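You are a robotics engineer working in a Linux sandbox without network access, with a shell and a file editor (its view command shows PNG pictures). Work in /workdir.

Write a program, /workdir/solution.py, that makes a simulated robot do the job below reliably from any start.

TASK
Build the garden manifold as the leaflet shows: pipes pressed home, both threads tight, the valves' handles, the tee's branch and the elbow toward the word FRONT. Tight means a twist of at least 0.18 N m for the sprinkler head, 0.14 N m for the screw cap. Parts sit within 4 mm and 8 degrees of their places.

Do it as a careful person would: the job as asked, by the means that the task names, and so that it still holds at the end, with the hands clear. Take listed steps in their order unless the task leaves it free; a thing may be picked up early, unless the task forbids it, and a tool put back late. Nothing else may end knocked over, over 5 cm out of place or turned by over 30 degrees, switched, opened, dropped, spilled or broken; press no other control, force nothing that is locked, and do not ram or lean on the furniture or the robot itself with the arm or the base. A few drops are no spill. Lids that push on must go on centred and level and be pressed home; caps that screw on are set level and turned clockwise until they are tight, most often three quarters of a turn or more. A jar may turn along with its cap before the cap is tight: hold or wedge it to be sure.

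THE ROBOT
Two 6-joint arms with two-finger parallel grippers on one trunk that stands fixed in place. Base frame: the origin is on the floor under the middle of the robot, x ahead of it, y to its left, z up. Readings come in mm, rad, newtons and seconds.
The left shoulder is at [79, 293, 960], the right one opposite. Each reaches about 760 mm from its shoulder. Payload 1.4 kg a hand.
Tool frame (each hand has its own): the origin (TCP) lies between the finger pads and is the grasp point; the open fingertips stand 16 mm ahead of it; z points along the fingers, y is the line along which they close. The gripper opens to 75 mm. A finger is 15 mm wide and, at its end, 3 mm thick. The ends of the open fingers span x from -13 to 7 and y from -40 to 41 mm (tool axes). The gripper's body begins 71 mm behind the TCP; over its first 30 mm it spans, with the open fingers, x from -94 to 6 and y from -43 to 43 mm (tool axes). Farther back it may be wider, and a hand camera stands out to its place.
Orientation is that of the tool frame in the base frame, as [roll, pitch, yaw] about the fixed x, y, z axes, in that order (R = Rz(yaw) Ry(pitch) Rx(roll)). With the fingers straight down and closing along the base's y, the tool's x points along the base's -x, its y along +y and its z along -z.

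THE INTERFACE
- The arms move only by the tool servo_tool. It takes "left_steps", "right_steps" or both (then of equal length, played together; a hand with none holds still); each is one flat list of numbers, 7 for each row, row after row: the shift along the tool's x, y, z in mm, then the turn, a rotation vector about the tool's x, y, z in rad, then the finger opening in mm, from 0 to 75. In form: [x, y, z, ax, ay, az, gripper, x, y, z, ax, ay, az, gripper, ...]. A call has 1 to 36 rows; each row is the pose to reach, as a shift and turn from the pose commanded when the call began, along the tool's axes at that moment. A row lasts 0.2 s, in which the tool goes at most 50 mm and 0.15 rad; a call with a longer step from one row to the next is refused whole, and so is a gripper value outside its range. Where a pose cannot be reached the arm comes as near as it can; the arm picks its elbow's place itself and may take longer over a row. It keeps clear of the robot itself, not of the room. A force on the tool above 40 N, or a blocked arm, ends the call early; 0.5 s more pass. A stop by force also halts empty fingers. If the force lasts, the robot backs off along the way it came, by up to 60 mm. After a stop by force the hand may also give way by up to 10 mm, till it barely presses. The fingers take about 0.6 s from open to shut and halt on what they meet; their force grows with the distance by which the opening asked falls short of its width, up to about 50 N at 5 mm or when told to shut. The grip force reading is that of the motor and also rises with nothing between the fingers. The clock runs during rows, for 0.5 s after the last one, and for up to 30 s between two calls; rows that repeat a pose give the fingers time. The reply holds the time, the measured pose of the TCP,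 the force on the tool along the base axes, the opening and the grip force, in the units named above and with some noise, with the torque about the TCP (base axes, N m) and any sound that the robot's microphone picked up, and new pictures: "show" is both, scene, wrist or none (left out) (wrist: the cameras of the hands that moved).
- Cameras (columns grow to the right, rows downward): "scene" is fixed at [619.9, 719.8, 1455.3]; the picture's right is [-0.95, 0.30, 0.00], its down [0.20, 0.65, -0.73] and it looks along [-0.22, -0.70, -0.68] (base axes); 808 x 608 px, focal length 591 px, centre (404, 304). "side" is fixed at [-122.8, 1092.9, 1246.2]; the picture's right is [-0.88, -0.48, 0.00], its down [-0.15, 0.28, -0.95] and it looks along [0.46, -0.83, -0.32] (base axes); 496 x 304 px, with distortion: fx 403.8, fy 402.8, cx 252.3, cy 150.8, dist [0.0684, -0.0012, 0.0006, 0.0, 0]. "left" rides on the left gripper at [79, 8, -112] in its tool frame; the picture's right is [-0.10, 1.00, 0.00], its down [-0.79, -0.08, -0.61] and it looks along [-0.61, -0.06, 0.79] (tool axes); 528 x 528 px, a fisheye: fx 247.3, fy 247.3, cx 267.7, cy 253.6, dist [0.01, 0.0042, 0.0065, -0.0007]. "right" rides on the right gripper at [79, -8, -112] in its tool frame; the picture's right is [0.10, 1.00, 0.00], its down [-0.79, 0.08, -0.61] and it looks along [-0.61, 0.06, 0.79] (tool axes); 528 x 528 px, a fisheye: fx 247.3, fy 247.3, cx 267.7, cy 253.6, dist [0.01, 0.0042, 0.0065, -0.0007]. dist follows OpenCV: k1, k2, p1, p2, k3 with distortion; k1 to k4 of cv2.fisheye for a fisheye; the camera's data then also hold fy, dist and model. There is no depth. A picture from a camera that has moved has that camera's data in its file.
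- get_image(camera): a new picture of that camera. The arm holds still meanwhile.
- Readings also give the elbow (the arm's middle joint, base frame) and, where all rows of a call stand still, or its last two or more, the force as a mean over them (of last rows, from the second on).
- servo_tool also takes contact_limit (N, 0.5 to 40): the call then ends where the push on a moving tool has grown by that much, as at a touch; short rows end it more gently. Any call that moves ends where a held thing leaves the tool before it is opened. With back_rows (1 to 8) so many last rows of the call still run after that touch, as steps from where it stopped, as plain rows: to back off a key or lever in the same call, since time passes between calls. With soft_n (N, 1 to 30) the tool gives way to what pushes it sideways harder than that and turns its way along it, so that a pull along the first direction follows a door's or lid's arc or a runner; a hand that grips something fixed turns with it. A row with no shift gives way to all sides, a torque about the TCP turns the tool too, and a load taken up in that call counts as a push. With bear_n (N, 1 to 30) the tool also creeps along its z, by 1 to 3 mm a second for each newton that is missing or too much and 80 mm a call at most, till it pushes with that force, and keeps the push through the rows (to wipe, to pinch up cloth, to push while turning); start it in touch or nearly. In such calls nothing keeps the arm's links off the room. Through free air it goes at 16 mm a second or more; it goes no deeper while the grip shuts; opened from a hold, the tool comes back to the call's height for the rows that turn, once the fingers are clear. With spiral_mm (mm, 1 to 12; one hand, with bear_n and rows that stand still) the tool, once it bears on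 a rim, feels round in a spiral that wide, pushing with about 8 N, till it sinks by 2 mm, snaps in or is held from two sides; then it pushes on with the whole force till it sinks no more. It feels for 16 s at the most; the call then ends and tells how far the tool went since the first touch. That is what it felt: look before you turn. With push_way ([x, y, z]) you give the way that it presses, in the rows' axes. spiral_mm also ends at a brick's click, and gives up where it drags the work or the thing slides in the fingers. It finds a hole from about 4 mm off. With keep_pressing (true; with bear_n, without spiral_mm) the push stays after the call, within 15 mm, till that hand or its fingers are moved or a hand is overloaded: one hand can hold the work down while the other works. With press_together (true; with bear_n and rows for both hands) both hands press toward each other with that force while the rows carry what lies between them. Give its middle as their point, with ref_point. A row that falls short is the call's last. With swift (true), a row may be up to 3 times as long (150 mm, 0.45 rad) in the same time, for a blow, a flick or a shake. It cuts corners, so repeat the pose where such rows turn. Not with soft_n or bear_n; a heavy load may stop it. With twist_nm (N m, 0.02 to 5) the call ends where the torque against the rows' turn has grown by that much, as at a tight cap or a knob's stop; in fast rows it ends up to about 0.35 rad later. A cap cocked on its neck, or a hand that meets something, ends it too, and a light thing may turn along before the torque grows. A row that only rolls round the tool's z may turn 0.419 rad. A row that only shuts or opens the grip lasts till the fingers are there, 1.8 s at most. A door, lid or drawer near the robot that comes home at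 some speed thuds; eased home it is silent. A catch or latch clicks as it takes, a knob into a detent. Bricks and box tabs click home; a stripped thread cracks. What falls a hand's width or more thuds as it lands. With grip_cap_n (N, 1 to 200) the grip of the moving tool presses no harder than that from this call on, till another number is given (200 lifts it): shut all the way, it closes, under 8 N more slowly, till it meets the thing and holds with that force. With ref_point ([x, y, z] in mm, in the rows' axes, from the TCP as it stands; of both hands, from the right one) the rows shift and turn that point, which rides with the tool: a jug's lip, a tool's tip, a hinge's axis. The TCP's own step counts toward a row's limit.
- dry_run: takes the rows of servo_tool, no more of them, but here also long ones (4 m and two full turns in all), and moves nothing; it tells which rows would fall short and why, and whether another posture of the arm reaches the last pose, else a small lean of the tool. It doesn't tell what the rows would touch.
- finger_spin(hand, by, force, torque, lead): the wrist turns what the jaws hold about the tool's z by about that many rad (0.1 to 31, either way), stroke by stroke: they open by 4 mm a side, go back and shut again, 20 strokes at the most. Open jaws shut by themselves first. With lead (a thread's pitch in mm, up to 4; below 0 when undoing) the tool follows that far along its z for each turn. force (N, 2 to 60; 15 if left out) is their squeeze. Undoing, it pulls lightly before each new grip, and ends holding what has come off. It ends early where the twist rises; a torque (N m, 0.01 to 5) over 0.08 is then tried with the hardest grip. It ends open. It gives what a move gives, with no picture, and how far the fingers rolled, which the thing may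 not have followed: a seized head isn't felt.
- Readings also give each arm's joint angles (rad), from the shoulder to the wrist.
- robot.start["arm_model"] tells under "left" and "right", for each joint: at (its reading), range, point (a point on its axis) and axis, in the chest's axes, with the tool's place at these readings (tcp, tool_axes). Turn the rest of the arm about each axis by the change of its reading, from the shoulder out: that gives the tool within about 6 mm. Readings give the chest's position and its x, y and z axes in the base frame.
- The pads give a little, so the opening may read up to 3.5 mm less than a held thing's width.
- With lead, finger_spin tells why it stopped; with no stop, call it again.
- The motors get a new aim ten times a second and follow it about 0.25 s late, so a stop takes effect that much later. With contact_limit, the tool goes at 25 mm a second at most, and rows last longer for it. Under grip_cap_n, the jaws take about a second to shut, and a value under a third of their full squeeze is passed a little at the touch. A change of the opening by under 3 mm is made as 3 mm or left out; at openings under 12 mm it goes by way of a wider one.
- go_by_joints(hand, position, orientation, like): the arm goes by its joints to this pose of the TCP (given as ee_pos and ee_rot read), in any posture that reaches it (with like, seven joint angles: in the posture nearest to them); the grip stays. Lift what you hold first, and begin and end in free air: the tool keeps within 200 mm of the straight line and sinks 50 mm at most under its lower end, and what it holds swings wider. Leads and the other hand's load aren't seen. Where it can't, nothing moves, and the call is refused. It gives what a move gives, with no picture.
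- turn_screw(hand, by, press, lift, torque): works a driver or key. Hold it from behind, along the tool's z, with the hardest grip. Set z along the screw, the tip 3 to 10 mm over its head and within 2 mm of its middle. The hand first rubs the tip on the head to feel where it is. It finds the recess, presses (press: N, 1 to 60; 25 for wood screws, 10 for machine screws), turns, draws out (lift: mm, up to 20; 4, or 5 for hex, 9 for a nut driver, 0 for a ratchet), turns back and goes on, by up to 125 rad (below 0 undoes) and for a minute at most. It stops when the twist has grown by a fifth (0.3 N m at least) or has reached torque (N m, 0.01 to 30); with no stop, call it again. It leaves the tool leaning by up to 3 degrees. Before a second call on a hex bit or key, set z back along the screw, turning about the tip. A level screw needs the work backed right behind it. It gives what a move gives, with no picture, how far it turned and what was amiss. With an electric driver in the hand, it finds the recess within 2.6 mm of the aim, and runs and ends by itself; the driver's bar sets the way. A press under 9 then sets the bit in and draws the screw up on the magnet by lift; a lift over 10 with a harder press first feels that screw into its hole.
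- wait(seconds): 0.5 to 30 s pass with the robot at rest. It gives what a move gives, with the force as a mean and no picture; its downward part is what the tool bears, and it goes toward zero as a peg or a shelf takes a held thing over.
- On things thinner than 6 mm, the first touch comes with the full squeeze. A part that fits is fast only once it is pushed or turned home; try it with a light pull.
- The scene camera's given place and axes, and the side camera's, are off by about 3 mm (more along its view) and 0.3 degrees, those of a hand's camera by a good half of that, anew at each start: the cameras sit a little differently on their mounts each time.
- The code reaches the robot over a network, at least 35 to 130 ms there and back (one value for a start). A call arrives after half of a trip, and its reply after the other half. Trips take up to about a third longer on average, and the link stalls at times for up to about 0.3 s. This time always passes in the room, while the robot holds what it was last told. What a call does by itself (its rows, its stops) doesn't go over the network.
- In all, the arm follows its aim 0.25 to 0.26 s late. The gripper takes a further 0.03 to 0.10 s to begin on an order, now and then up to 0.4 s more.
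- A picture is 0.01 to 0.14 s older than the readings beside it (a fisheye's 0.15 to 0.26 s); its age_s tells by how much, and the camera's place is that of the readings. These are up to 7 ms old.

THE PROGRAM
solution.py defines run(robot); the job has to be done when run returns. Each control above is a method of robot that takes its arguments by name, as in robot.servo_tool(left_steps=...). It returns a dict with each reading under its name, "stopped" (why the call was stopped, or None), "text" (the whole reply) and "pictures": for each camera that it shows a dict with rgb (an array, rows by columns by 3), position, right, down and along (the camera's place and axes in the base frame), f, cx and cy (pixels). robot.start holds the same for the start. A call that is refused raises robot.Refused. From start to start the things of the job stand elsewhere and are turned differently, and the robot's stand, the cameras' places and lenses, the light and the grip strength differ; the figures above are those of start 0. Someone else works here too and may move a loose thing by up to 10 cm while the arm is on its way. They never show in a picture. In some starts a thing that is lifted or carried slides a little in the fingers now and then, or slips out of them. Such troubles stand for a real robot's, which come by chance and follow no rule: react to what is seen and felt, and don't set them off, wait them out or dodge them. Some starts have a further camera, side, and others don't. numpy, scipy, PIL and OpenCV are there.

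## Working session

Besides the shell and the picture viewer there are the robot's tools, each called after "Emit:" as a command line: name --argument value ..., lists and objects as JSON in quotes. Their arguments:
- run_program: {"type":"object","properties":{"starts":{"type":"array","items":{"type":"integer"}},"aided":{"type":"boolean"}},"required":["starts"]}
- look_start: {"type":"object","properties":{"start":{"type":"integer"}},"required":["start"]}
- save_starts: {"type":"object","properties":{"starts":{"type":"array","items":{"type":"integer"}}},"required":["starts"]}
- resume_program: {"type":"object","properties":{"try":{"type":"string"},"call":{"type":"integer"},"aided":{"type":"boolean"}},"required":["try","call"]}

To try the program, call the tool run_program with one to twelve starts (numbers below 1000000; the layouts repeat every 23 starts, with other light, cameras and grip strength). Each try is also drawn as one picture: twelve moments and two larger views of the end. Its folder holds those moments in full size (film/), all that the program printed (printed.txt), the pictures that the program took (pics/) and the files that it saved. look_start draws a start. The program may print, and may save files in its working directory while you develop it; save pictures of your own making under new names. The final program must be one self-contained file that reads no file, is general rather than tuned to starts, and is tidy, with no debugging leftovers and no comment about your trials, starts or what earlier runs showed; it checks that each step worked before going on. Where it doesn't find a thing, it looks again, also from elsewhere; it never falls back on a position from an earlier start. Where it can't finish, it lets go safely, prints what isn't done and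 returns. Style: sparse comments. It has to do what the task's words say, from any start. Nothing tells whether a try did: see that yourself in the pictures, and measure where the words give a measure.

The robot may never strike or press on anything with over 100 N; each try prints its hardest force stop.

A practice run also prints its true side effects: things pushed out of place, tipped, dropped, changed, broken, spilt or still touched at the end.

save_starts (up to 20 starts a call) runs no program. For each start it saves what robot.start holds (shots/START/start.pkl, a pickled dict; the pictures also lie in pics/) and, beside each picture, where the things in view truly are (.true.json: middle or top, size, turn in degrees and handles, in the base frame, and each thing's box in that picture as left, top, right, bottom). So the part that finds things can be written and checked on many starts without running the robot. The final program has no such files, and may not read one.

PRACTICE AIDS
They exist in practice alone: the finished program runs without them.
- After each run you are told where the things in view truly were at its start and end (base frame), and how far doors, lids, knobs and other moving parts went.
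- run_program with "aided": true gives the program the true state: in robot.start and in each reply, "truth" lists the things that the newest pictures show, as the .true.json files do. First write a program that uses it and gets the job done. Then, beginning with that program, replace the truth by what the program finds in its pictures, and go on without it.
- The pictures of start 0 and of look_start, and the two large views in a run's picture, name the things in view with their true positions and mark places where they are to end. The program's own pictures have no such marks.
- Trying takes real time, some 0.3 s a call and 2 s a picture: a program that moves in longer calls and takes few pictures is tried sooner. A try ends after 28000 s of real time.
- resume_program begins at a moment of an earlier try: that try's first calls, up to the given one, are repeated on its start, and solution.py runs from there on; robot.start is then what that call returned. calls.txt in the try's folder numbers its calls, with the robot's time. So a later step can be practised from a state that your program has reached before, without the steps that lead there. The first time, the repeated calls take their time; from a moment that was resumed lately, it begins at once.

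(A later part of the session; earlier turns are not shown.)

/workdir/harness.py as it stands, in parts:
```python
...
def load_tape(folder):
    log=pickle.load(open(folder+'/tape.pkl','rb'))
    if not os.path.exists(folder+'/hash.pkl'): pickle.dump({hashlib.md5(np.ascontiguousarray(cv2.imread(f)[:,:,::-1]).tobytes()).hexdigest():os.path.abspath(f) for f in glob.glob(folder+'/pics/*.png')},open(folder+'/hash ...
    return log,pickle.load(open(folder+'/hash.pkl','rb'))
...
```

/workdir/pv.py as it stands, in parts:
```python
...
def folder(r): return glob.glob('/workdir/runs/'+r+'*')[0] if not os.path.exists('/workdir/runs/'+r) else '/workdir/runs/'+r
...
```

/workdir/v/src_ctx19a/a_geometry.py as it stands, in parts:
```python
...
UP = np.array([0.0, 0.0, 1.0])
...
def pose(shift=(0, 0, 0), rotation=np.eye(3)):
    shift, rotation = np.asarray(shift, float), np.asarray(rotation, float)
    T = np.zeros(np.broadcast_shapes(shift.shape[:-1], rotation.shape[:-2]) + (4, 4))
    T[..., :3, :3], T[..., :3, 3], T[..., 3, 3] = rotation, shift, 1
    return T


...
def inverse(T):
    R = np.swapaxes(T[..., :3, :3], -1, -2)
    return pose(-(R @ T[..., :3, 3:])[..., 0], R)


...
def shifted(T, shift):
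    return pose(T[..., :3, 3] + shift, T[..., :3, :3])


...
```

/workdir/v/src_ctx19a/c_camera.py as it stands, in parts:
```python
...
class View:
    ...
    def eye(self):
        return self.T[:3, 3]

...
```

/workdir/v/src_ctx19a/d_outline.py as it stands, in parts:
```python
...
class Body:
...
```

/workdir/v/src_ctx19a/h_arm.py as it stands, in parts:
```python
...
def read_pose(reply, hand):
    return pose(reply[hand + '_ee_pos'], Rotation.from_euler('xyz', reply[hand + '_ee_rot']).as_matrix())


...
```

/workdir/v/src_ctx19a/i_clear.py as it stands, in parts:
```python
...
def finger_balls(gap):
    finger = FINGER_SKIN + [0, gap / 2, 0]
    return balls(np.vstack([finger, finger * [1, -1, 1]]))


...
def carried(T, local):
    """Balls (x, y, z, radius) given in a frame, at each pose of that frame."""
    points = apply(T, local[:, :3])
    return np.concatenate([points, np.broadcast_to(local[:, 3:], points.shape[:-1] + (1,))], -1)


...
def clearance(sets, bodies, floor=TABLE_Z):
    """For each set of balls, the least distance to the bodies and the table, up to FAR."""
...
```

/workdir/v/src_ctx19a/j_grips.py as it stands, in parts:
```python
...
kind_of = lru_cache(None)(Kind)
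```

View /workdir/v/a.png

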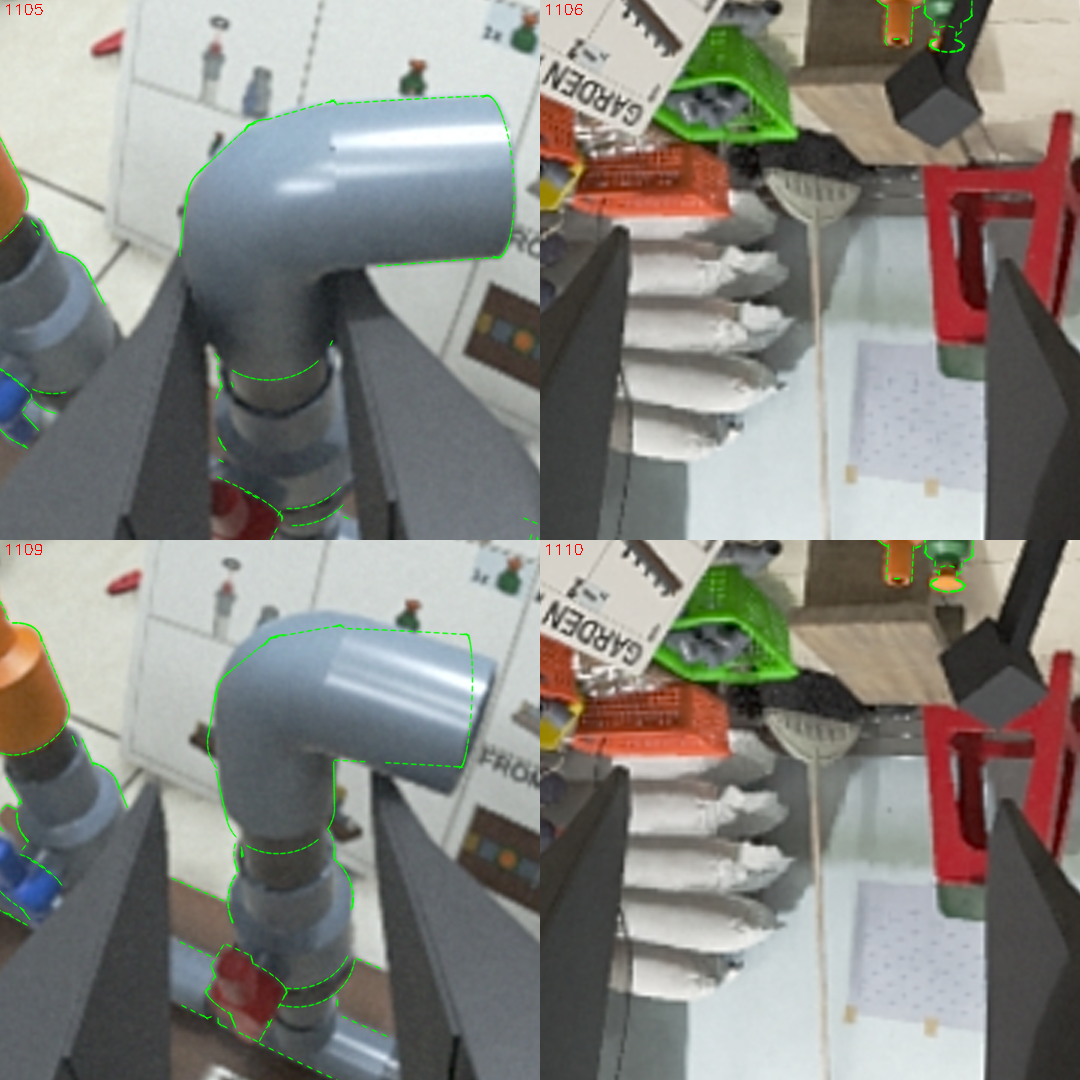

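```bash
cd /workdir && cat > t84.py <<'E'
from pv import *
log,files=load_tape(folder('037_start223'))
for n in range(1105,1110):
    r=log[n][2]; T=read_pose(r,'left'); a=log[n][1]
    print(n,T[:3,3].round(1),'z',T[:3,2].round(2),'x',T[:3,0].round(2),np.array(a.get('left_steps',[0]*7)).reshape(-1,7)[-1].round(2), r['left_finger_gap'])
    if len(log[n])>3:
        e=log[n][3]; B={m:T for m,T,h in e['bodies']}; E=B['elbow']
        if e['hand']=='left': print('   tool in elbow',(inverse(E)@e['tool']).round(2)[:3].tolist(), 'true tool',e['tool'][:3,3].round(1))
k=kind_of('elbow')
for G,w,c in zip(k.grips,k.widths,k.costs):
    if abs(G[1,1])>.9 and w<30 and G[0,0]*0==0 and G[0,2]>0:
        way=G@pose(np.outer(np.linspace(0,-32,9),UP)); it=[Body('elbow',k.shape,np.eye(4))]
        print(G[:3,3].round(),'tilt %.0f'%np.degrees(np.arccos(-G[2,2])),'camup' if G[2,0]>0 else 'camdn','%.2f'%c,clearance(carried(way,finger_balls(w+15)),it,-np.inf).round(1), clearance(carried(shifted(way,3*UP),finger_balls(w+15)),it,-np.inf).min().round(1))
E
python t84.py
```

```text
1105 [542.6  -9.5 939.6] z [ 0.77  0.5  -0.4 ] x [0.31 0.25 0.92] [0. 0. 0. 0. 0. 0. 0.] 25.9
   tool in elbow [[0.38, -0.01, 0.92, -5.11], [0.0, -1.0, -0.01, -0.02], [0.92, 0.0, -0.38, 15.48]] true tool [551.3  -5.4 937. ]
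1106 [542.6  -9.5 939.4] z [ 0.77  0.5  -0.4 ] x [0.31 0.25 0.92] [0 0 0 0 0 0 0] 25.9
1107 [542.6  -8.5 939.5] z [ 0.77  0.5  -0.4 ] x [0.31 0.25 0.92] [ 7.19  0.86 -1.38 -0.   -0.   -0.01  0.  ] 25.9
1108 [542.7  -8.4 939.9] z [ 0.77  0.5  -0.4 ] x [0.31 0.25 0.92] [ 0.   0.   0.   0.   0.   0.  41.9] 41.9
1109 [518.9 -24.8 957. ] z [ 0.77  0.5  -0.4 ] x [0.3  0.26 0.92] [  2.02   1.99 -35.86  -0.     0.01  -0.01  41.9 ] 41.9
   tool in elbow [[0.37, 0.15, 0.92, -31.8], [0.07, -0.99, 0.13, -2.95], [0.93, 0.01, -0.37, 32.85]] true tool [528.8 -20.2 955.3]
[-3.  0. 11.] tilt 120 camdn 0.98 [ 1.2  3.8  6.7  7.5  7.7  8.4  9.5 11.  13.1] -1.8
[-3.  0. 11.] tilt 128 camdn 0.80 [ 1.7  4.5  7.2  7.5  7.6  8.1  9.  10.4 12.4] -1.2
[-3.  0. 10.] tilt 135 camdn 0.76 [ 1.8  4.6  7.3  7.5  7.5  7.9  8.6  9.8 11.8] -1.2
[-2.  0. 10.] tilt 142 camdn 0.88 [ 1.5  4.3  7.5  7.5  7.5  7.7  8.2  9.3 11.4] -1.4
[-6.  0. 10.] tilt 112 camdn 0.60 [ 2.3  4.8  7.5  7.7  8.4  9.7 11.4 13.4 15.9] -0.6
[-6.  0. 10.] tilt 120 camdn 0.44 [ 3.1  6.   7.5  7.6  8.2  9.2 10.6 12.5 15. ] 0.2
[-6.  0.  9.] tilt 128 camdn 0.44 [ 3.8  6.5  7.5  7.5  8.   8.8  9.9 11.9 14.3] 0.8
[-5.  0.  8.] tilt 135 camdn 0.44 [ 4.   6.6  7.6  7.5  7.8  8.4  9.4 11.2 13.8] 1.0
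[-4.  0.  7.] tilt 142 camdn 0.44 [ 3.5  6.7  7.5  7.5  7.6  8.   8.9 10.8 13.4] 0.5
[-3.  0.  7.] tilt 150 camdn 0.44 [ 3.4  6.9  7.5  7.5  7.5  7.7  8.6 10.6 13.3] 0.4
[-2.  0. 10.] tilt 150 camup 1.00 [ 1.   4.6  7.5  7.6  7.5  7.5  7.9  8.9 11.1] -2.0
[-2.  0. 10.] tilt 142 camup 0.91 [ 1.3  4.4  7.5  7.6  7.5  7.5  8.3  9.3 11.3] -1.7
[-3.  0. 10.] tilt 135 camup 0.58 [ 1.9  4.4  7.3  7.5  7.5  7.6  8.7  9.8 11.7] -1.0
[-3.  0. 11.] tilt 128 camup 0.38 [ 2.9  4.6  7.   7.5  7.5  7.9  9.  10.6 12.4] 0.1
[-3.  0. 11.] tilt 120 camup 0.38 [ 4.1  5.1  6.8  7.5  7.6  8.2  9.5 11.4 13.4] 1.3
[-4.  0. 11.] tilt 112 camup 0.38 [ 5.5  5.8  6.8  7.5  7.8  8.7 10.2 12.1 14.4] 2.8
[-4.  0. 12.] tilt 105 camup 0.38 [ 7.   6.6  7.   7.5  7.9  8.9 10.6 12.7 15.2] 3.7
[-4.  0. 12.] tilt 97 camup 0.38 [ 7.1  7.6  7.3  7.5  8.   9.1 10.9 13.2 15.8] 4.1
[-4.  0. 13.] tilt 90 camup 0.38 [ 7.3  7.4  7.5  7.5  8.1  9.3 11.1 13.5 16.1] 4.4
[-4.  0. 14.] tilt 82 camup 0.38 [ 7.1  7.1  7.2  7.5  7.3  8.   9.4 11.3 13.7] 4.1
[-4.  0. 14.] tilt 75 camup 0.38 [ 6.5  6.4  6.4  6.6  6.7  6.7  7.5  9.  11. ] 3.5
[-4.  0. 15.] tilt 68 camup 0.38 [5.3 5.3 5.3 5.2 5.6 5.5 5.7 6.6 8.3] 2.5
[-3.  0. 15.] tilt 60 camup 0.38 [3.8 3.8 3.7 3.8 3.7 4.2 3.9 4.3 5.5] 1.1
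[-4.  0.  7.] tilt 150 camup 0.44 [ 3.7  7.4  7.6  7.5  7.6  7.8  8.5 10.4 13.2] 0.7
[-4.  0.  7.] tilt 142 camup 0.44 [ 3.6  6.9  7.6  7.5  7.5  8.1  8.9 10.7 13.3] 0.6
[-5.  0.  8.] tilt 135 camup 0.44 [ 3.7  6.5  7.6  7.5  7.6  8.3  9.5 11.2 13.6] 0.7
[-6.  0.  9.] tilt 128 camup 0.44 [ 4.1  6.4  7.6  7.5  7.7  8.6 10.2 11.9 14.2] 1.2
[-6.  0. 10.] tilt 120 camup 0.44 [ 4.8  6.3  7.5  7.5  8.   9.1 10.9 12.9 15.1] 1.8
[-6.  0. 10.] tilt 112 camup 0.44 [ 5.6  6.5  7.5  7.7  8.4  9.7 11.6 13.8 16.3] 2.7
[-7.  0. 11.] tilt 105 camup 0.44 [ 6.6  6.8  7.5  7.7  8.6 10.1 12.1 14.5 17.2] 3.8
[-7.  0. 12.] tilt 97 camup 0.44 [ 7.5  7.3  7.5  7.8  8.8 10.4 12.6 15.1 17.9] 4.3
[-7.  0. 13.] tilt 90 camup 0.44 [ 7.3  7.6  7.5  7.9  8.9 10.6 12.8 15.4 18.3] 4.3
[-7.  0. 14.] tilt 82 camup 0.44 [ 7.2  7.1  7.5  7.3  7.8  9.  10.8 13.  15.7] 4.2
[-7.  0. 15.] tilt 75 camup 0.44 [ 6.4  6.4  6.5  6.8  6.6  7.2  8.5 10.5 12.9] 3.5
[-6.  0. 16.] tilt 68 camup 0.44 [5.4 5.3 5.3 5.4 5.6 5.5 6.3 7.8 9.9] 2.5
[-6.  0. 16.] tilt 60 camup 0.44 [3.7 3.8 3.8 3.7 4.  4.  4.1 5.1 6.8] 1.1
```

```bash
cd /workdir && grep -n -E "find|search" runs/037_start212/out.txt | grep -v find_ | cut -c1-330 | head -50; sed -n 150,354p src/k_find.py
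```

```text
4:>search 2 ['long pipe', 'long pipe', 'short pipe', 'short pipe', 'stub pipe', 'stub pipe', 'stub pipe'] [[266.0, 117.0], [624.0, 453.0]]
9:   find stub (380 238)50 long (506 258)35 stub (404 307)55 long (530 327)37 short(456 223)32 short(467 317)29 stub (340 296)29
14:   find stub (404 307)53 short(457 223)36
15:  searched 22s 10 missing [] long (506 258 786); long (529 327 786); short(467 317 768); short(457 223 740)(1.0 0.1 -0.0); stub (381 237 760); stub (341 297 759); stub (404 307 760)
16:>search 10 ['screw cap', 'adaptor', 'blue valve', 'red valve', 'tee', 'washer', 'sprinkler head', 'hose tail', 'elbow', 'stop end'] [[249.0, -612.0], [589.0, -222.0]]
23:   find red v(504 -409)29 tee(499 -464)36 blue (522 -340)35 sprin(327 -411)30 hose (419 -382)34 adapt(418 -327)23 washe(326 -356)15 screw(439 -524)22 elbow(461 -199)28 stop (559 -229)21
34:   find adapt(418 -327)25 washe(326 -356)21 elbow(405 -438)14 screw(439 -525)20 stop (557 -224)18
37:   find elbow(405 -438)16
38:  searched 159s 28 missing [] screw(439 -525 736)(0.0 -0.5 0.9); adapt(418 -327 752); blue (521 -340 767); red v(503 -409 768); tee(499 -464 768); washe(326 -355 738); sprin(327 -411 752); hose (419 -382 756); elbow(405 -438 755); stop (557 -224 733)(0.0 -1.0 -0.0)
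1242:>search 1011 ['stop end'] [[424.0, -359.0], [694.0, -89.0]]
1247:   find stop (525 -265)18
1250:   find stop (563 -236)20
1252:   find stop (552 -148)24
1257:   find stop (562 -236)20
1258:  searched 38s 1022 missing [] stop (562 -236 729)(-0.6 0.0 -0.8)
1269:>search 1026 ['stop end'] [[424.0, -359.0], [694.0, -89.0]]
1274:   find stop (560 -283)16
1276:   find stop (555 -258)24
1277:  searched 17s 1031 missing [] stop (555 -258 736)(0.6 0.1 0.8)
1300:>search 1044 ['stop end'] [[421.0, -393.0], [691.0, -123.0]]
1305:   find stop (538 -244)11
1309:   find stop (538 -235)18
1310:  searched 18s 1051 missing [] stop (538 -235 742)(0.8 0.3 0.6)
1332:>search 1063 ['stop end'] [[406.0, -370.0], [676.0, -100.0]]
1337:   find stop (514 -282)13
1339:   find stop (533 -235)19
1343:   find stop (529 -268)13
1344:  searched 25s 1071 missing [] stop (529 -268 749)(0.0 -1.0 -0.0)
1367:>search 1084 ['stop end'] [[395.0, -406.0], [665.0, -136.0]]
1372:   find stop (501 -281)2
1374:   find stop (569 -212)27
1376:   find stop (569 -127)21
1381:   find stop (558 -213)19
1382:  searched 29s 1094 missing [] stop (558 -213 739)(0.4 0.0 0.9)
1393:>search 1098 ['stop end'] [[395.0, -406.0], [665.0, -136.0]]
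1398:   find stop (504 -277)8
1400:   find stop (535 -240)26
1404:   find stop (560 -279)14
1406:   find stop (536 -226)10
1407:  searched 30s 1107 missing [] stop (536 -226 748)(0.4 0.0 0.9)
1429:>search 1119 ['stop end'] [[400.0, -362.0], [670.0, -92.0]]
1434:   find stop (508 -284)11
1436:   find stop (539 -234)12
1440:   find stop (573 -267)17
1442:   find stop (531 -265)12
1444:   find stop (531 -265)15
1445:  searched 40s 1129 missing [] stop (531 -265 749)(-0.1 -1.0 -0.0)
1461:>search 1136 ['stop end'] [[400.0, -362.0], [670.0, -92.0]]
1466:   find stop (510 -282)8
1468:   find stop (558 -117)16
    for _, T in sorted(options, key=lambda option: -option[0]):
        near = [U for U in chosen if norm(apply(T, centre) - apply(U, centre)) < 5 * STEP]
        if len(near) < 4 and all(likeness(name, T, U) < np.cos(25 * DEG) for U in near):
            chosen.append(T)
        if len(chosen) == count:
            break
    return chosen


def likeness(name, T, U):
    """Cosine of the angle by which two poses of a thing look different."""
    axis = T[:3, 2] @ U[:3, 2]
    if HOLDS[name][0] == 1:
        return min(axis, T[:3, 1] @ U[:3, 1])
    return abs(axis) if name in REVERSIBLE else axis


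def refine(body, views, known, covariance):
    """Fits the body's pose to the edges in the pictures; covariance is that of its first guess, about its middle."""
    frame = pose(body.centre) @ pose(rotation=body.T[:3, :3])
    local, step, A = inverse(frame) @ body.T, np.zeros(6), about(body.centre)
    for sigma in (3.0, 1.8, 1.1):
        outlines = [(view, Outline(view, [body], [body] + known + view.hands)) for view in views]
        matches = [Matches(view, outline, np.ceil(2 * sigma)) for view, outline in outlines if len(outline.owner)]
        for _ in range(3):
            H = np.linalg.inv(covariance)
            g = -H @ step
            for match in matches:
                pixels, rows = twist_rows(match.view, match.outline)
                way, trust = match.residuals(pixels, sigma)
                J, weights = rows @ A, trust * match.outline.length / 3 / sigma ** 2
                H, g = H + J.T @ (J * weights[:, None]), g + J.T @ (weights * way)
            step = step + np.linalg.solve(H, g)
            body.T = nudged(frame, step) @ local


def surface(body, view, among, outline):
    """The picture's colours at a grid of the pixels that show the body, and its material at each."""
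    grid = np.stack(np.meshgrid(*map(np.arange, outline.pixels.min(0), outline.pixels.max(0), [2, 2])), -1)
    grid = grid[view.inside(grid)]
    _, owner, material = cast(among, view.eye, view.rays(grid))
    return sample(view.rgb, grid)[owner == 0], material[owner == 0]


def evidence(body, views, known):
    """How much the pictures speak for the body, by its outline and its colours, and that outline's length."""
    total = seen = 0.0
    for view in views:
        among = [body] + known + view.hands
        outline = Outline(view, [body], among)
        if not len(outline.owner):
            continue
        support, length = Matches(view, outline, 2).support(body)
        total, seen = total + (support - 0.2) * length, seen + length
        colours, material = surface(body, view, among, outline)
        for m in set(material) - {HOLE, UNKNOWN}:
            suits = view.palette.suits(colours[material == m], m) ** 0.3
            total += 6 * np.sqrt(len(suits)) * (min(suits.mean(), 0.75) - 0.62)
    return total, seen


def hollowness(body, views, known):
    """How much darker the pictures are in the body's mouths than on the rest of it."""
    total = 0.0
    for view in views:
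        among = [body] + known + view.hands
        outline = Outline(view, [body], among)
        if len(outline.owner):
            colours, material = surface(body, view, among, outline)
            light, mouth = np.log(colours.sum(1) + 30), material == HOLE
            if mouth.any() and not mouth.all():
                total += 12 * np.sqrt(mouth.sum()) * np.clip(np.median(light[~mouth]) - np.median(light[mouth]), -0.3, 0.3)
    return total


def sureness(body, views, known):
    total, length = evidence(body, views, [other for other in known if other is not body])
    return total / (length + 40)


def missing(body, views, known):
    """Whether the pictures plainly show that the body is not there."""
    total, length = evidence(body, views, [other for other in known if other is not body])
    return total < 0.05 * length - 8


def apart(body, other):
    """The greatest distance between the same points of two poses of one thing."""
    return norm(apply(body.T - other.T, body.shape.points)).max()


def overlap(body, other):
    """Share of the body that lies within the other; pegs, on which parts stand, don't count."""
    if norm(body.centre - other.centre) > body.shape.radius + other.shape.radius or other.name.endswith('board'):
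        return 0.0
    return np.mean(other.shape.distances(apply(inverse(other.T) @ body.T, body.shape.core)).min(1) < 0)


LEVEL, LOOSE = spread((3, 3, 0.7), (1.5, 1.5, 10)), spread(3, 10)


def tumbled(body, clues, known):
    """The best matching poses near the body's place, however askew, as of a thing that has fallen among others."""
    templates, shape = templates_of(body.name), body.shape
    spins = turn(2, np.radians(np.arange(0, 360, 20 if HOLDS[body.name][0] == 1 else 360)))
    poses = (templates.sides[:, None] @ spins).reshape(-1, 4, 4) @ pose(-shape.centre)
    depths = poses[:, 2, 3] + (poses[:, 2, :3] @ shape.points[::7].T).min(1)
    poses = shifted(poses, body.centre * [1, 1, 0] + np.outer(top_height(body.centre[None], known) - depths, UP))
    grid = np.stack(np.meshgrid(*[np.arange(-16, 17, 4)] * 2, np.arange(-4, 17, 4)), -1).reshape(-1, 3)
    clues = sorted(clues, key=lambda c: norm(c.view.eye - body.centre))[:4]
    options = []
    for some in np.array_split(poses, len(spins)):
        scores = sum(templates.scores(c, some, np.broadcast_to(grid, (len(some), *grid.shape))) for c in clues)
        options += zip(scores.max(1), shifted(some, grid[scores.argmax(1)]))
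    return distinct(body.name, options, 8)


class Sighting(Body):
    """A thing as fitted to the pictures, from a guess with a covariance; a free fit has a handicap."""

    def __init__(self, name, T, clues, known, covariance, handicap):
        super().__init__(name, SHAPES[name], T)
        self.clues, self.handicap = [c for c in clues if c.view.may_show(self)], handicap
        self.views = [c.view for c in self.clues]
        refine(self, self.views, known, covariance)
        self.judge(known)

    def judge(self, known):
        total, length = evidence(self, self.views, known)
        self.worth, self.sureness, self.among = total - self.handicap * length, total / (length + 40), len(known)

    def free_of(self, known):
        return all(overlap(self, other) <= 0.1 for other in known)

    def or_better(self, poses, known, covariance, handicap):
        rivals = [Sighting(self.name, T, self.clues, known, covariance, handicap) for T in poses]
        return max([self] + [rival for rival in rivals if rival.free_of(known)], key=lambda rival: rival.worth)

    def reconsidered(self, known):
        """Itself, or a pose that suits better: any at all if it is doubtful, end for end, or turned about its axis."""
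        best, sided = self, HOLDS[self.name][0] == 1
        if self.sureness < 0.22 and self.clues and self.name != 'washer':
            best = best.or_better(tumbled(self, self.clues, known), known, LOOSE, 0.1)
        if self.name not in REVERSIBLE and not sided:
            flip = pose(2 * self.shape.centre[2] * UP) @ turn(1, np.pi)
            best = max(best, Sighting(self.name, best.T @ flip, self.clues, known, LEVEL, best.handicap + 0.02),
                       key=lambda body: body.worth + hollowness(body, body.views, known))
        if sided and best.T[2, 2] < 0.99:
            turned = max(best.T @ turn(2, np.radians(np.arange(20, 341, 20))),
                         key=lambda T: evidence(Body(self.name, self.shape, T), best.views, known)[0])
            best = best.or_better([turned], known, LOOSE, best.handicap + 0.03)
        best.sureness -= max(best.handicap - 0.05, 0)
        return best


def find(names, views, known, area, barred):
    """Looks for things of these names (one for each entry); returns those found, the surest first."""
    known, wanted, found, clues = list(known), list(names), [], [Clues(view, known) for view in views]
    candidates = [Sighting(name, T, clues, known, *freedom) for name in dict.fromkeys(names)
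                  for T in guesses(name, clues, known, area, barred, 8 + 4 * names.count(name))
                  for freedom in ((LEVEL, 0), (LOOSE, 0.04))]
    while candidates and wanted:
        candidates.sort(key=lambda body: body.worth / np.sqrt(len(body.views) or 1))
        body = candidates.pop()
        if body.name not in wanted or not body.free_of(known):
            continue
        if body.among < len(known):
            body.judge(known)
            candidates.append(body)
        else:
            found.append(body.reconsidered(known))
            known.append(found[-1])
            wanted.remove(body.name)
    return found


def find_slab(name, view, area, height, tilt, last=()):
    """Finds a board or the header by its colour against the table; it may seem off by this height and tilt."""
    (_, x), (_, y), (_, z) = SLABS[name][0]
    grid = np.stack(np.meshgrid(np.arange(-x - 21, x + 24, 6), np.arange(-y - 21, y + 24, 6), z / 2), -1).reshape(-1, 3)
    beyond = (np.abs(grid[:, :2]) - [x, y]).max(1)
    random = np.random.default_rng(0)
    chosen = random.permutation(np.flatnonzero(beyond > -24))[:500]
    grid, signs = grid[chosen], -np.sign(beyond[chosen])
    own = view.palette.suits(view.rgb, PLANK if name == 'header' else WOOD)
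    mask = cv2.GaussianBlur(own ** 0.3 - view.palette.suits(view.rgb, TABLE) ** 0.3, (0, 0), 1.5)
    steps, results = np.array([15, 15, height, tilt * DEG, tilt * DEG, 10 * DEG]), []
    for yaw in (-150, -90, -30):
        tries = np.c_[random.uniform(*area, (2000, 2)), np.zeros((2000, 3)), random.normal(yaw, 25, 2000) * DEG]
        for k in range(18):
            poses = pose(tries[:, :3] + TABLE_Z * UP) @ turn(0, tries[:, 3]) @ turn(1, tries[:, 4]) @ turn(2, tries[:, 5])
            pixels = (view.project(apply(poses[j:j + 100], grid)) for j in range(0, len(poses), 100))
            scores = np.concatenate([(sample(mask, p) * view.inside(p)) @ signs for p in pixels]) / len(signs)
            scores -= 0.002 * norm(tries[:, 2:5] / steps[2:5]) ** 2
            best = np.argsort(-scores)[:20]
            tries = np.repeat(tries[best], 15, 0) + random.normal(size=(300, 6)) * steps * 0.86 ** k
        results.append((scores[best[0]], poses[best[0]]))
    score, T = max(results, key=lambda result: result[0])
    T = T @ turn(2, np.pi * (T[0, 1] < 0))
    poses = [T @ turn(2, angle) @ pose([x, 0, 0]) for angle in (0, np.pi) for x in (0, -10, 10)] if name == 'header' else [T]
    bodies = [Body(name, SHAPES[name], T) for T in [*poses, *last]]
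    for body in bodies:
        refine(body, [view], [], spread((5, 5, min(height, 5)), (min(tilt, 1.5), min(tilt, 1.5), 2)))
        body.sureness = score
    return max(bodies, key=lambda body: evidence(body, [view], [])[0])
```

```bash
cd /workdir && sed -n 1,150p src/k_find.py; cat t77.py; O=0 python pv.py 037_start212 11,12,13,14,15,16 1 264 267 264
```

```text
# ---------------------------------------------------------------- finding things

BACKDROP = (WOOD, PLANK, UNKNOWN)
WAYS = 16


class Clues:
    """A picture's edges at half size, by their direction and by the material within; known things are left blank."""

    def __init__(self, view, known):
        self.view, self.made = view, (None, None)
        grid = np.stack(np.meshgrid(*(np.arange(0, n, 2.0) for n in view.size)), -1)
        material = [cast(known + view.hands, view.eye, view.rays(strip))[2] for strip in np.array_split(grid.reshape(-1, 2), 16)]
        self.clear = view.inside(grid) & np.isin(np.concatenate(material), BACKDROP).reshape(grid.shape[:2])

    def gradients(self):
        """The edges' energy, and the cosine and sine of twice their direction."""
        image = cv2.GaussianBlur(np.log(self.view.rgb + 25), (0, 0), 0.8)
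        gx, gy = cv2.Sobel(image, cv2.CV_32F, 1, 0) / 8, cv2.Sobel(image, cv2.CV_32F, 0, 1) / 8
        xx, xy, yy = dot(gx, gx), dot(gx, gy), dot(gy, gy) + 1e-9
        return xx + yy, (xx - yy) / (xx + yy), 2 * xy / (xx + yy)

    def patches(self, materials):
        """Where the colours suit one of the materials and an edge is near."""
        suits, energy = [self.view.palette.suits(self.view.rgb, material) for material in materials], self.gradients()[0]
        near = cv2.dilate(energy / (energy + 0.04 ** 2), np.ones((21, 21)))
        return cv2.blur(np.max(suits, 0) ** 0.5, (5, 5))[::2, ::2] * near[::2, ::2]

    def edges(self, material):
        suits, (energy, cos, sin) = self.view.palette.suits(self.view.rgb, material), self.gradients()
        within, beyond, maps = 0.08 + 0.92 * suits ** 0.4, 0.3 + 0.7 * (1 - 0.8 * suits) ** 0.5, []
        sharp = energy / (energy + (0.02 if material == WHITE else 0.04) ** 2)
        for angle in np.arange(WAYS, dtype=np.float32) * 2 * np.pi / WAYS:
            step = np.round(2.3 * np.array([np.sin(angle), np.cos(angle)])).astype(int)
            across = np.maximum(np.cos(2 * angle) * cos + np.sin(2 * angle) * sin, 0) ** 2
            edges = sharp * across * np.roll(within, step, (0, 1)) * np.roll(beyond, -step, (0, 1))
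            edges = cv2.blur(cv2.dilate(edges, np.ones((5, 5))), (5, 5))[::2, ::2]
            maps.append(np.int8(np.round(100 * (edges - 0.3) * self.clear)))
        return maps

    def maps(self, materials):
        if self.made[0] != materials:
            self.made = materials, np.array([self.edges(material) for material in materials])
        return self.made[1]


class Templates:
    """A thing's outline from all sides, as points, normals, materials and length."""
    COUNT, POINTS = 240, 56

    def __init__(self, name):
        self.shape, self.made = SHAPES[name], {}
        self.materials = sorted(set(self.shape.material) - {HOLE, UNKNOWN})
        k = np.arange(self.COUNT) + 0.5
        self.sides = turn(2, 2.39996 * k) @ turn(1, np.arccos(1 - 2 * k / self.COUNT))
        self.view = View(dict(right=(1, 0, 0), down=(0, -1, 0), along=-UP, position=220 * UP, f=300, cx=150, cy=150,
                              rgb=np.zeros((300, 300, 3))))

    def make(self, side):
        if side not in self.made:
            body = Body('', self.shape, inverse(self.sides[side]) @ pose(-self.shape.centre))
            outline = Outline(self.view, [body], [body], 2.0)
            outline.keep(outline.inner < HOLE)
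            run = np.cumsum(outline.length)
            k = np.searchsorted(run, (np.arange(self.POINTS) + 0.5) / self.POINTS * run[-1])
            self.made[side] = np.c_[outline.local[k], outline.normals[k] @ [[1, 0, 0], [0, -1, 0]] @ body.T[:3, :3],
                                    np.searchsorted(self.materials, outline.inner[k]), np.full(len(k), run[-1])]
        return self.made[side]

    def scores(self, clues, poses, shifts):
        """How well each pose, moved by each of its shifts, matches the picture's edges."""
        if len(poses) > 32:
            return np.vstack([self.scores(clues, poses[k:k + 32], shifts[k:k + 32]) for k in range(0, len(poses), 32)])
        view, maps = clues.view, clues.maps(self.materials)
        eyes = apply(inverse(poses), view.eye[None])[:, 0] - self.shape.centre
        rows = np.array([self.make(side) for side in (eyes @ self.sides[:, :3, 2].T).argmax(1)])
        points = apply(poses, rows[..., :3])
        pixels = view.project(points)
        slopes = np.stack([view.project(points + axis) - pixels for axis in np.eye(3)], -1)
        normals = (slopes @ (rows[..., 3:6] @ np.swapaxes(poses[:, :3, :3], 1, 2))[..., None])[..., 0]
        way = np.round(np.arctan2(normals[..., 1], normals[..., 0]) * WAYS / (2 * np.pi)).astype(int) % WAYS
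        index = (rows[..., 6].astype(int) * WAYS + way)[..., None].astype(np.int32)
        for axis, size in ((1, maps.shape[2]), (0, maps.shape[3])):
            place = np.float32(slopes[:, :, axis] / 2) @ np.float32(np.swapaxes(shifts, 1, 2))
            index = index * size + np.clip(place + np.float32(pixels[..., axis, None] / 2 + 0.5), 0, size - 1).astype(np.int32)
        return maps.ravel()[index].mean(1) / 100 * np.sqrt(rows[:, :1, 7])


templates_of = lru_cache(None)(Templates)


def top_height(points, known):
    """Height of the table or board under each point."""
    height = np.full(points.shape[:-1], TABLE_Z)
    for body in known:
        for (x0, x1), (y0, y1), (_, z) in SLABS.get(body.name, ()):
            x, y = np.moveaxis((points[..., :2] - body.T[:2, 3]) @ body.T[:2, :2], -1, 0)
            height[(x > x0) & (x < x1) & (y > y0) & (y < y1)] = TABLE_Z + z
    return height


def settled(body, known):
    """The body's pose with the small error in its height over what it rests on taken out."""
    points = apply(body.T, body.shape.skin(3))
    lift = (top_height(points, known) - points[:, 2]).max()
    return shifted(body.T, lift * (abs(lift) < 3.5) * UP)


STEP, TILE = 3.0, 42.0


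def guesses(name, clues, known, area, barred, count):
    """The best matching poses of a part that rests within the area (two corners), but not by the barred zones."""
    templates, shape, poses = templates_of(name), SHAPES[name], []
    for T in resting(name, sum(RESTS[name], [])):
        order = HOLDS[name][0] if abs(T[2, 2]) > 0.99 else 1
        turns = 1 if order == ROUND else int(np.pi / order * norm(apply(T, shape.points)[:, :2]).max() / STEP) + 1
        poses += list(turn(2, np.arange(turns) * 2 * np.pi / order / turns) @ T)
    poses = np.array(poses)
    levels = 8 * np.unique(np.round(apply(poses, shape.centre[None])[:, 0, 2] / 8 + 0.5))[:, None, None] * UP
    feet = np.array([points[np.argsort(points[:, 2] + np.arange(len(points)) % 4 * 6)[:24]]
                     for points in (apply(T, shape.points) for T in poses)])
    tile = np.stack(np.meshgrid(*[np.arange(-TILE / 2, TILE / 2, STEP)] * 2, 0), -1).reshape(-1, 3)
    span = int((TILE + 2 * shape.radius) / 3) + 3
    around = 1.5 * np.stack(np.meshgrid(*[np.arange(-span, span + 1)] * 2, 0, indexing='ij'), -1).reshape(-1, 3)
    under = np.int32([(np.round((tile[:, None] + foot)[..., :2] / 1.5) + span) @ [2 * span + 1, 1] for foot in feet])
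    patches, found = [c.patches(templates.materials) for c in clues], []
    for x, y in product(*(np.arange(low + TILE / 2, high + TILE / 2, TILE) for low, high in zip(*area))):
        middle, seen, votes = np.array([x, y, TABLE_Z]), [], 0
        for c, patch in zip(clues, patches):
            pixels = c.view.project(middle + tile + levels) / 2
            clear = sample(np.float32(c.clear), pixels)
            if clear.max() > 0.5 and norm(c.view.eye - middle) < 380:
                seen.append(c)
                votes = votes + clear * (sample(patch, pixels) - 0.25)
        if np.max(votes) > 0:
            lift = (np.float32(top_height(middle + around, known))[under] - np.float32(feet[:, None, :, 2])).max(-1) - TABLE_Z
            shifts = tile + lift[..., None] * UP
            scores = sum(templates.scores(c, shifted(poses, middle), shifts) for c in seen) / np.sqrt(len(seen))
            found += [(scores[k].max(), shifted(poses[k], middle + shifts[k, scores[k].argmax()]))
                      for k in np.argsort(-scores.max(1))[:40]]
    return distinct(name, [(score, T) for score, T in found if clearance(balls(apply(T, [shape.centre])), barred, 0) > 20], count)


def distinct(name, options, count):
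    """Of poses with their scores, the best ones that are not much alike."""
    chosen, centre = [], SHAPES[name].centre
    for _, T in sorted(options, key=lambda option: -option[0]):
from t32 import *
import re,pv
out=[]
for d in sorted(glob.glob('runs/03[345]_*'))[int(sys.argv[1])::2]:
    s=open(d+'/out.txt').read(); m=re.search(r">search (\d+) \['screw cap', 'adaptor'.*?\n(.*?)   find",s,re.S)
    if not m or not os.path.exists(d+'/tape.pkl') or not glob.glob(d+'/s[0-9]*.pkl'): continue
    a=int(m[1]); calls=[int(x) for x in re.findall(r'^ +(\d+)[lr] travel<try_view',m[2],re.M)]
    n=min(int(re.findall(r's(\d+).pkl',f)[0]) for f in glob.glob(d+'/s[0-9]*.pkl')); c=load(d[5:],n)
    log,files=load_tape(d); V=[look_of(log,files,k) for k in calls]
    board=c.slabs['fittings board']; views=[]
    for _,v,B in V:
        b=[x for x in B if x.name=='fittings board'][0]; views.append(v.moved(board.T@inverse(b.T)))
    known=[Body(b.name,b.shape,b.T) for b in c.world.bodies if b.name!='stop end']
    T=[t for k in range(1,n) if len(log[k])>2 and isinstance(log[k][2],dict) for t in log[k][2].get('truth',[]) if t['name']=='stop end']
    if not T: continue
    T=T[0]; area=c.home_area('stop end'); clues=[Clues(v,known) for v in views]
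    S=[Sighting('stop end',G,clues,known,*fr) for G in guesses('stop end',clues,known,area,c.zones,12) for fr in ((LEVEL,0),(LOOSE,0.04))]
    S=[b for b in S if b.free_of(known)]; key=lambda b:b.worth/np.sqrt(len(b.views) or 1)
    real=[b for b in S if norm(b.centre-T['centre'])<12]; fake=[b for b in S if norm(b.centre-T['centre'])>=20]
    f=lambda L:(lambda b:'%4.0f %.2f n%d %s'%(key(b),b.sureness,len(b.views),b.centre.round()))(max(L,key=key)) if L else '   -'
    print(d[5:],'%2d'%(int(d.split('start')[1])%23),'t%3d'%T['tilt'],'z%d'%T['centre'][2],'| real',f(real),'| fake',f(fake),flush=True); pv._pal.clear()
```

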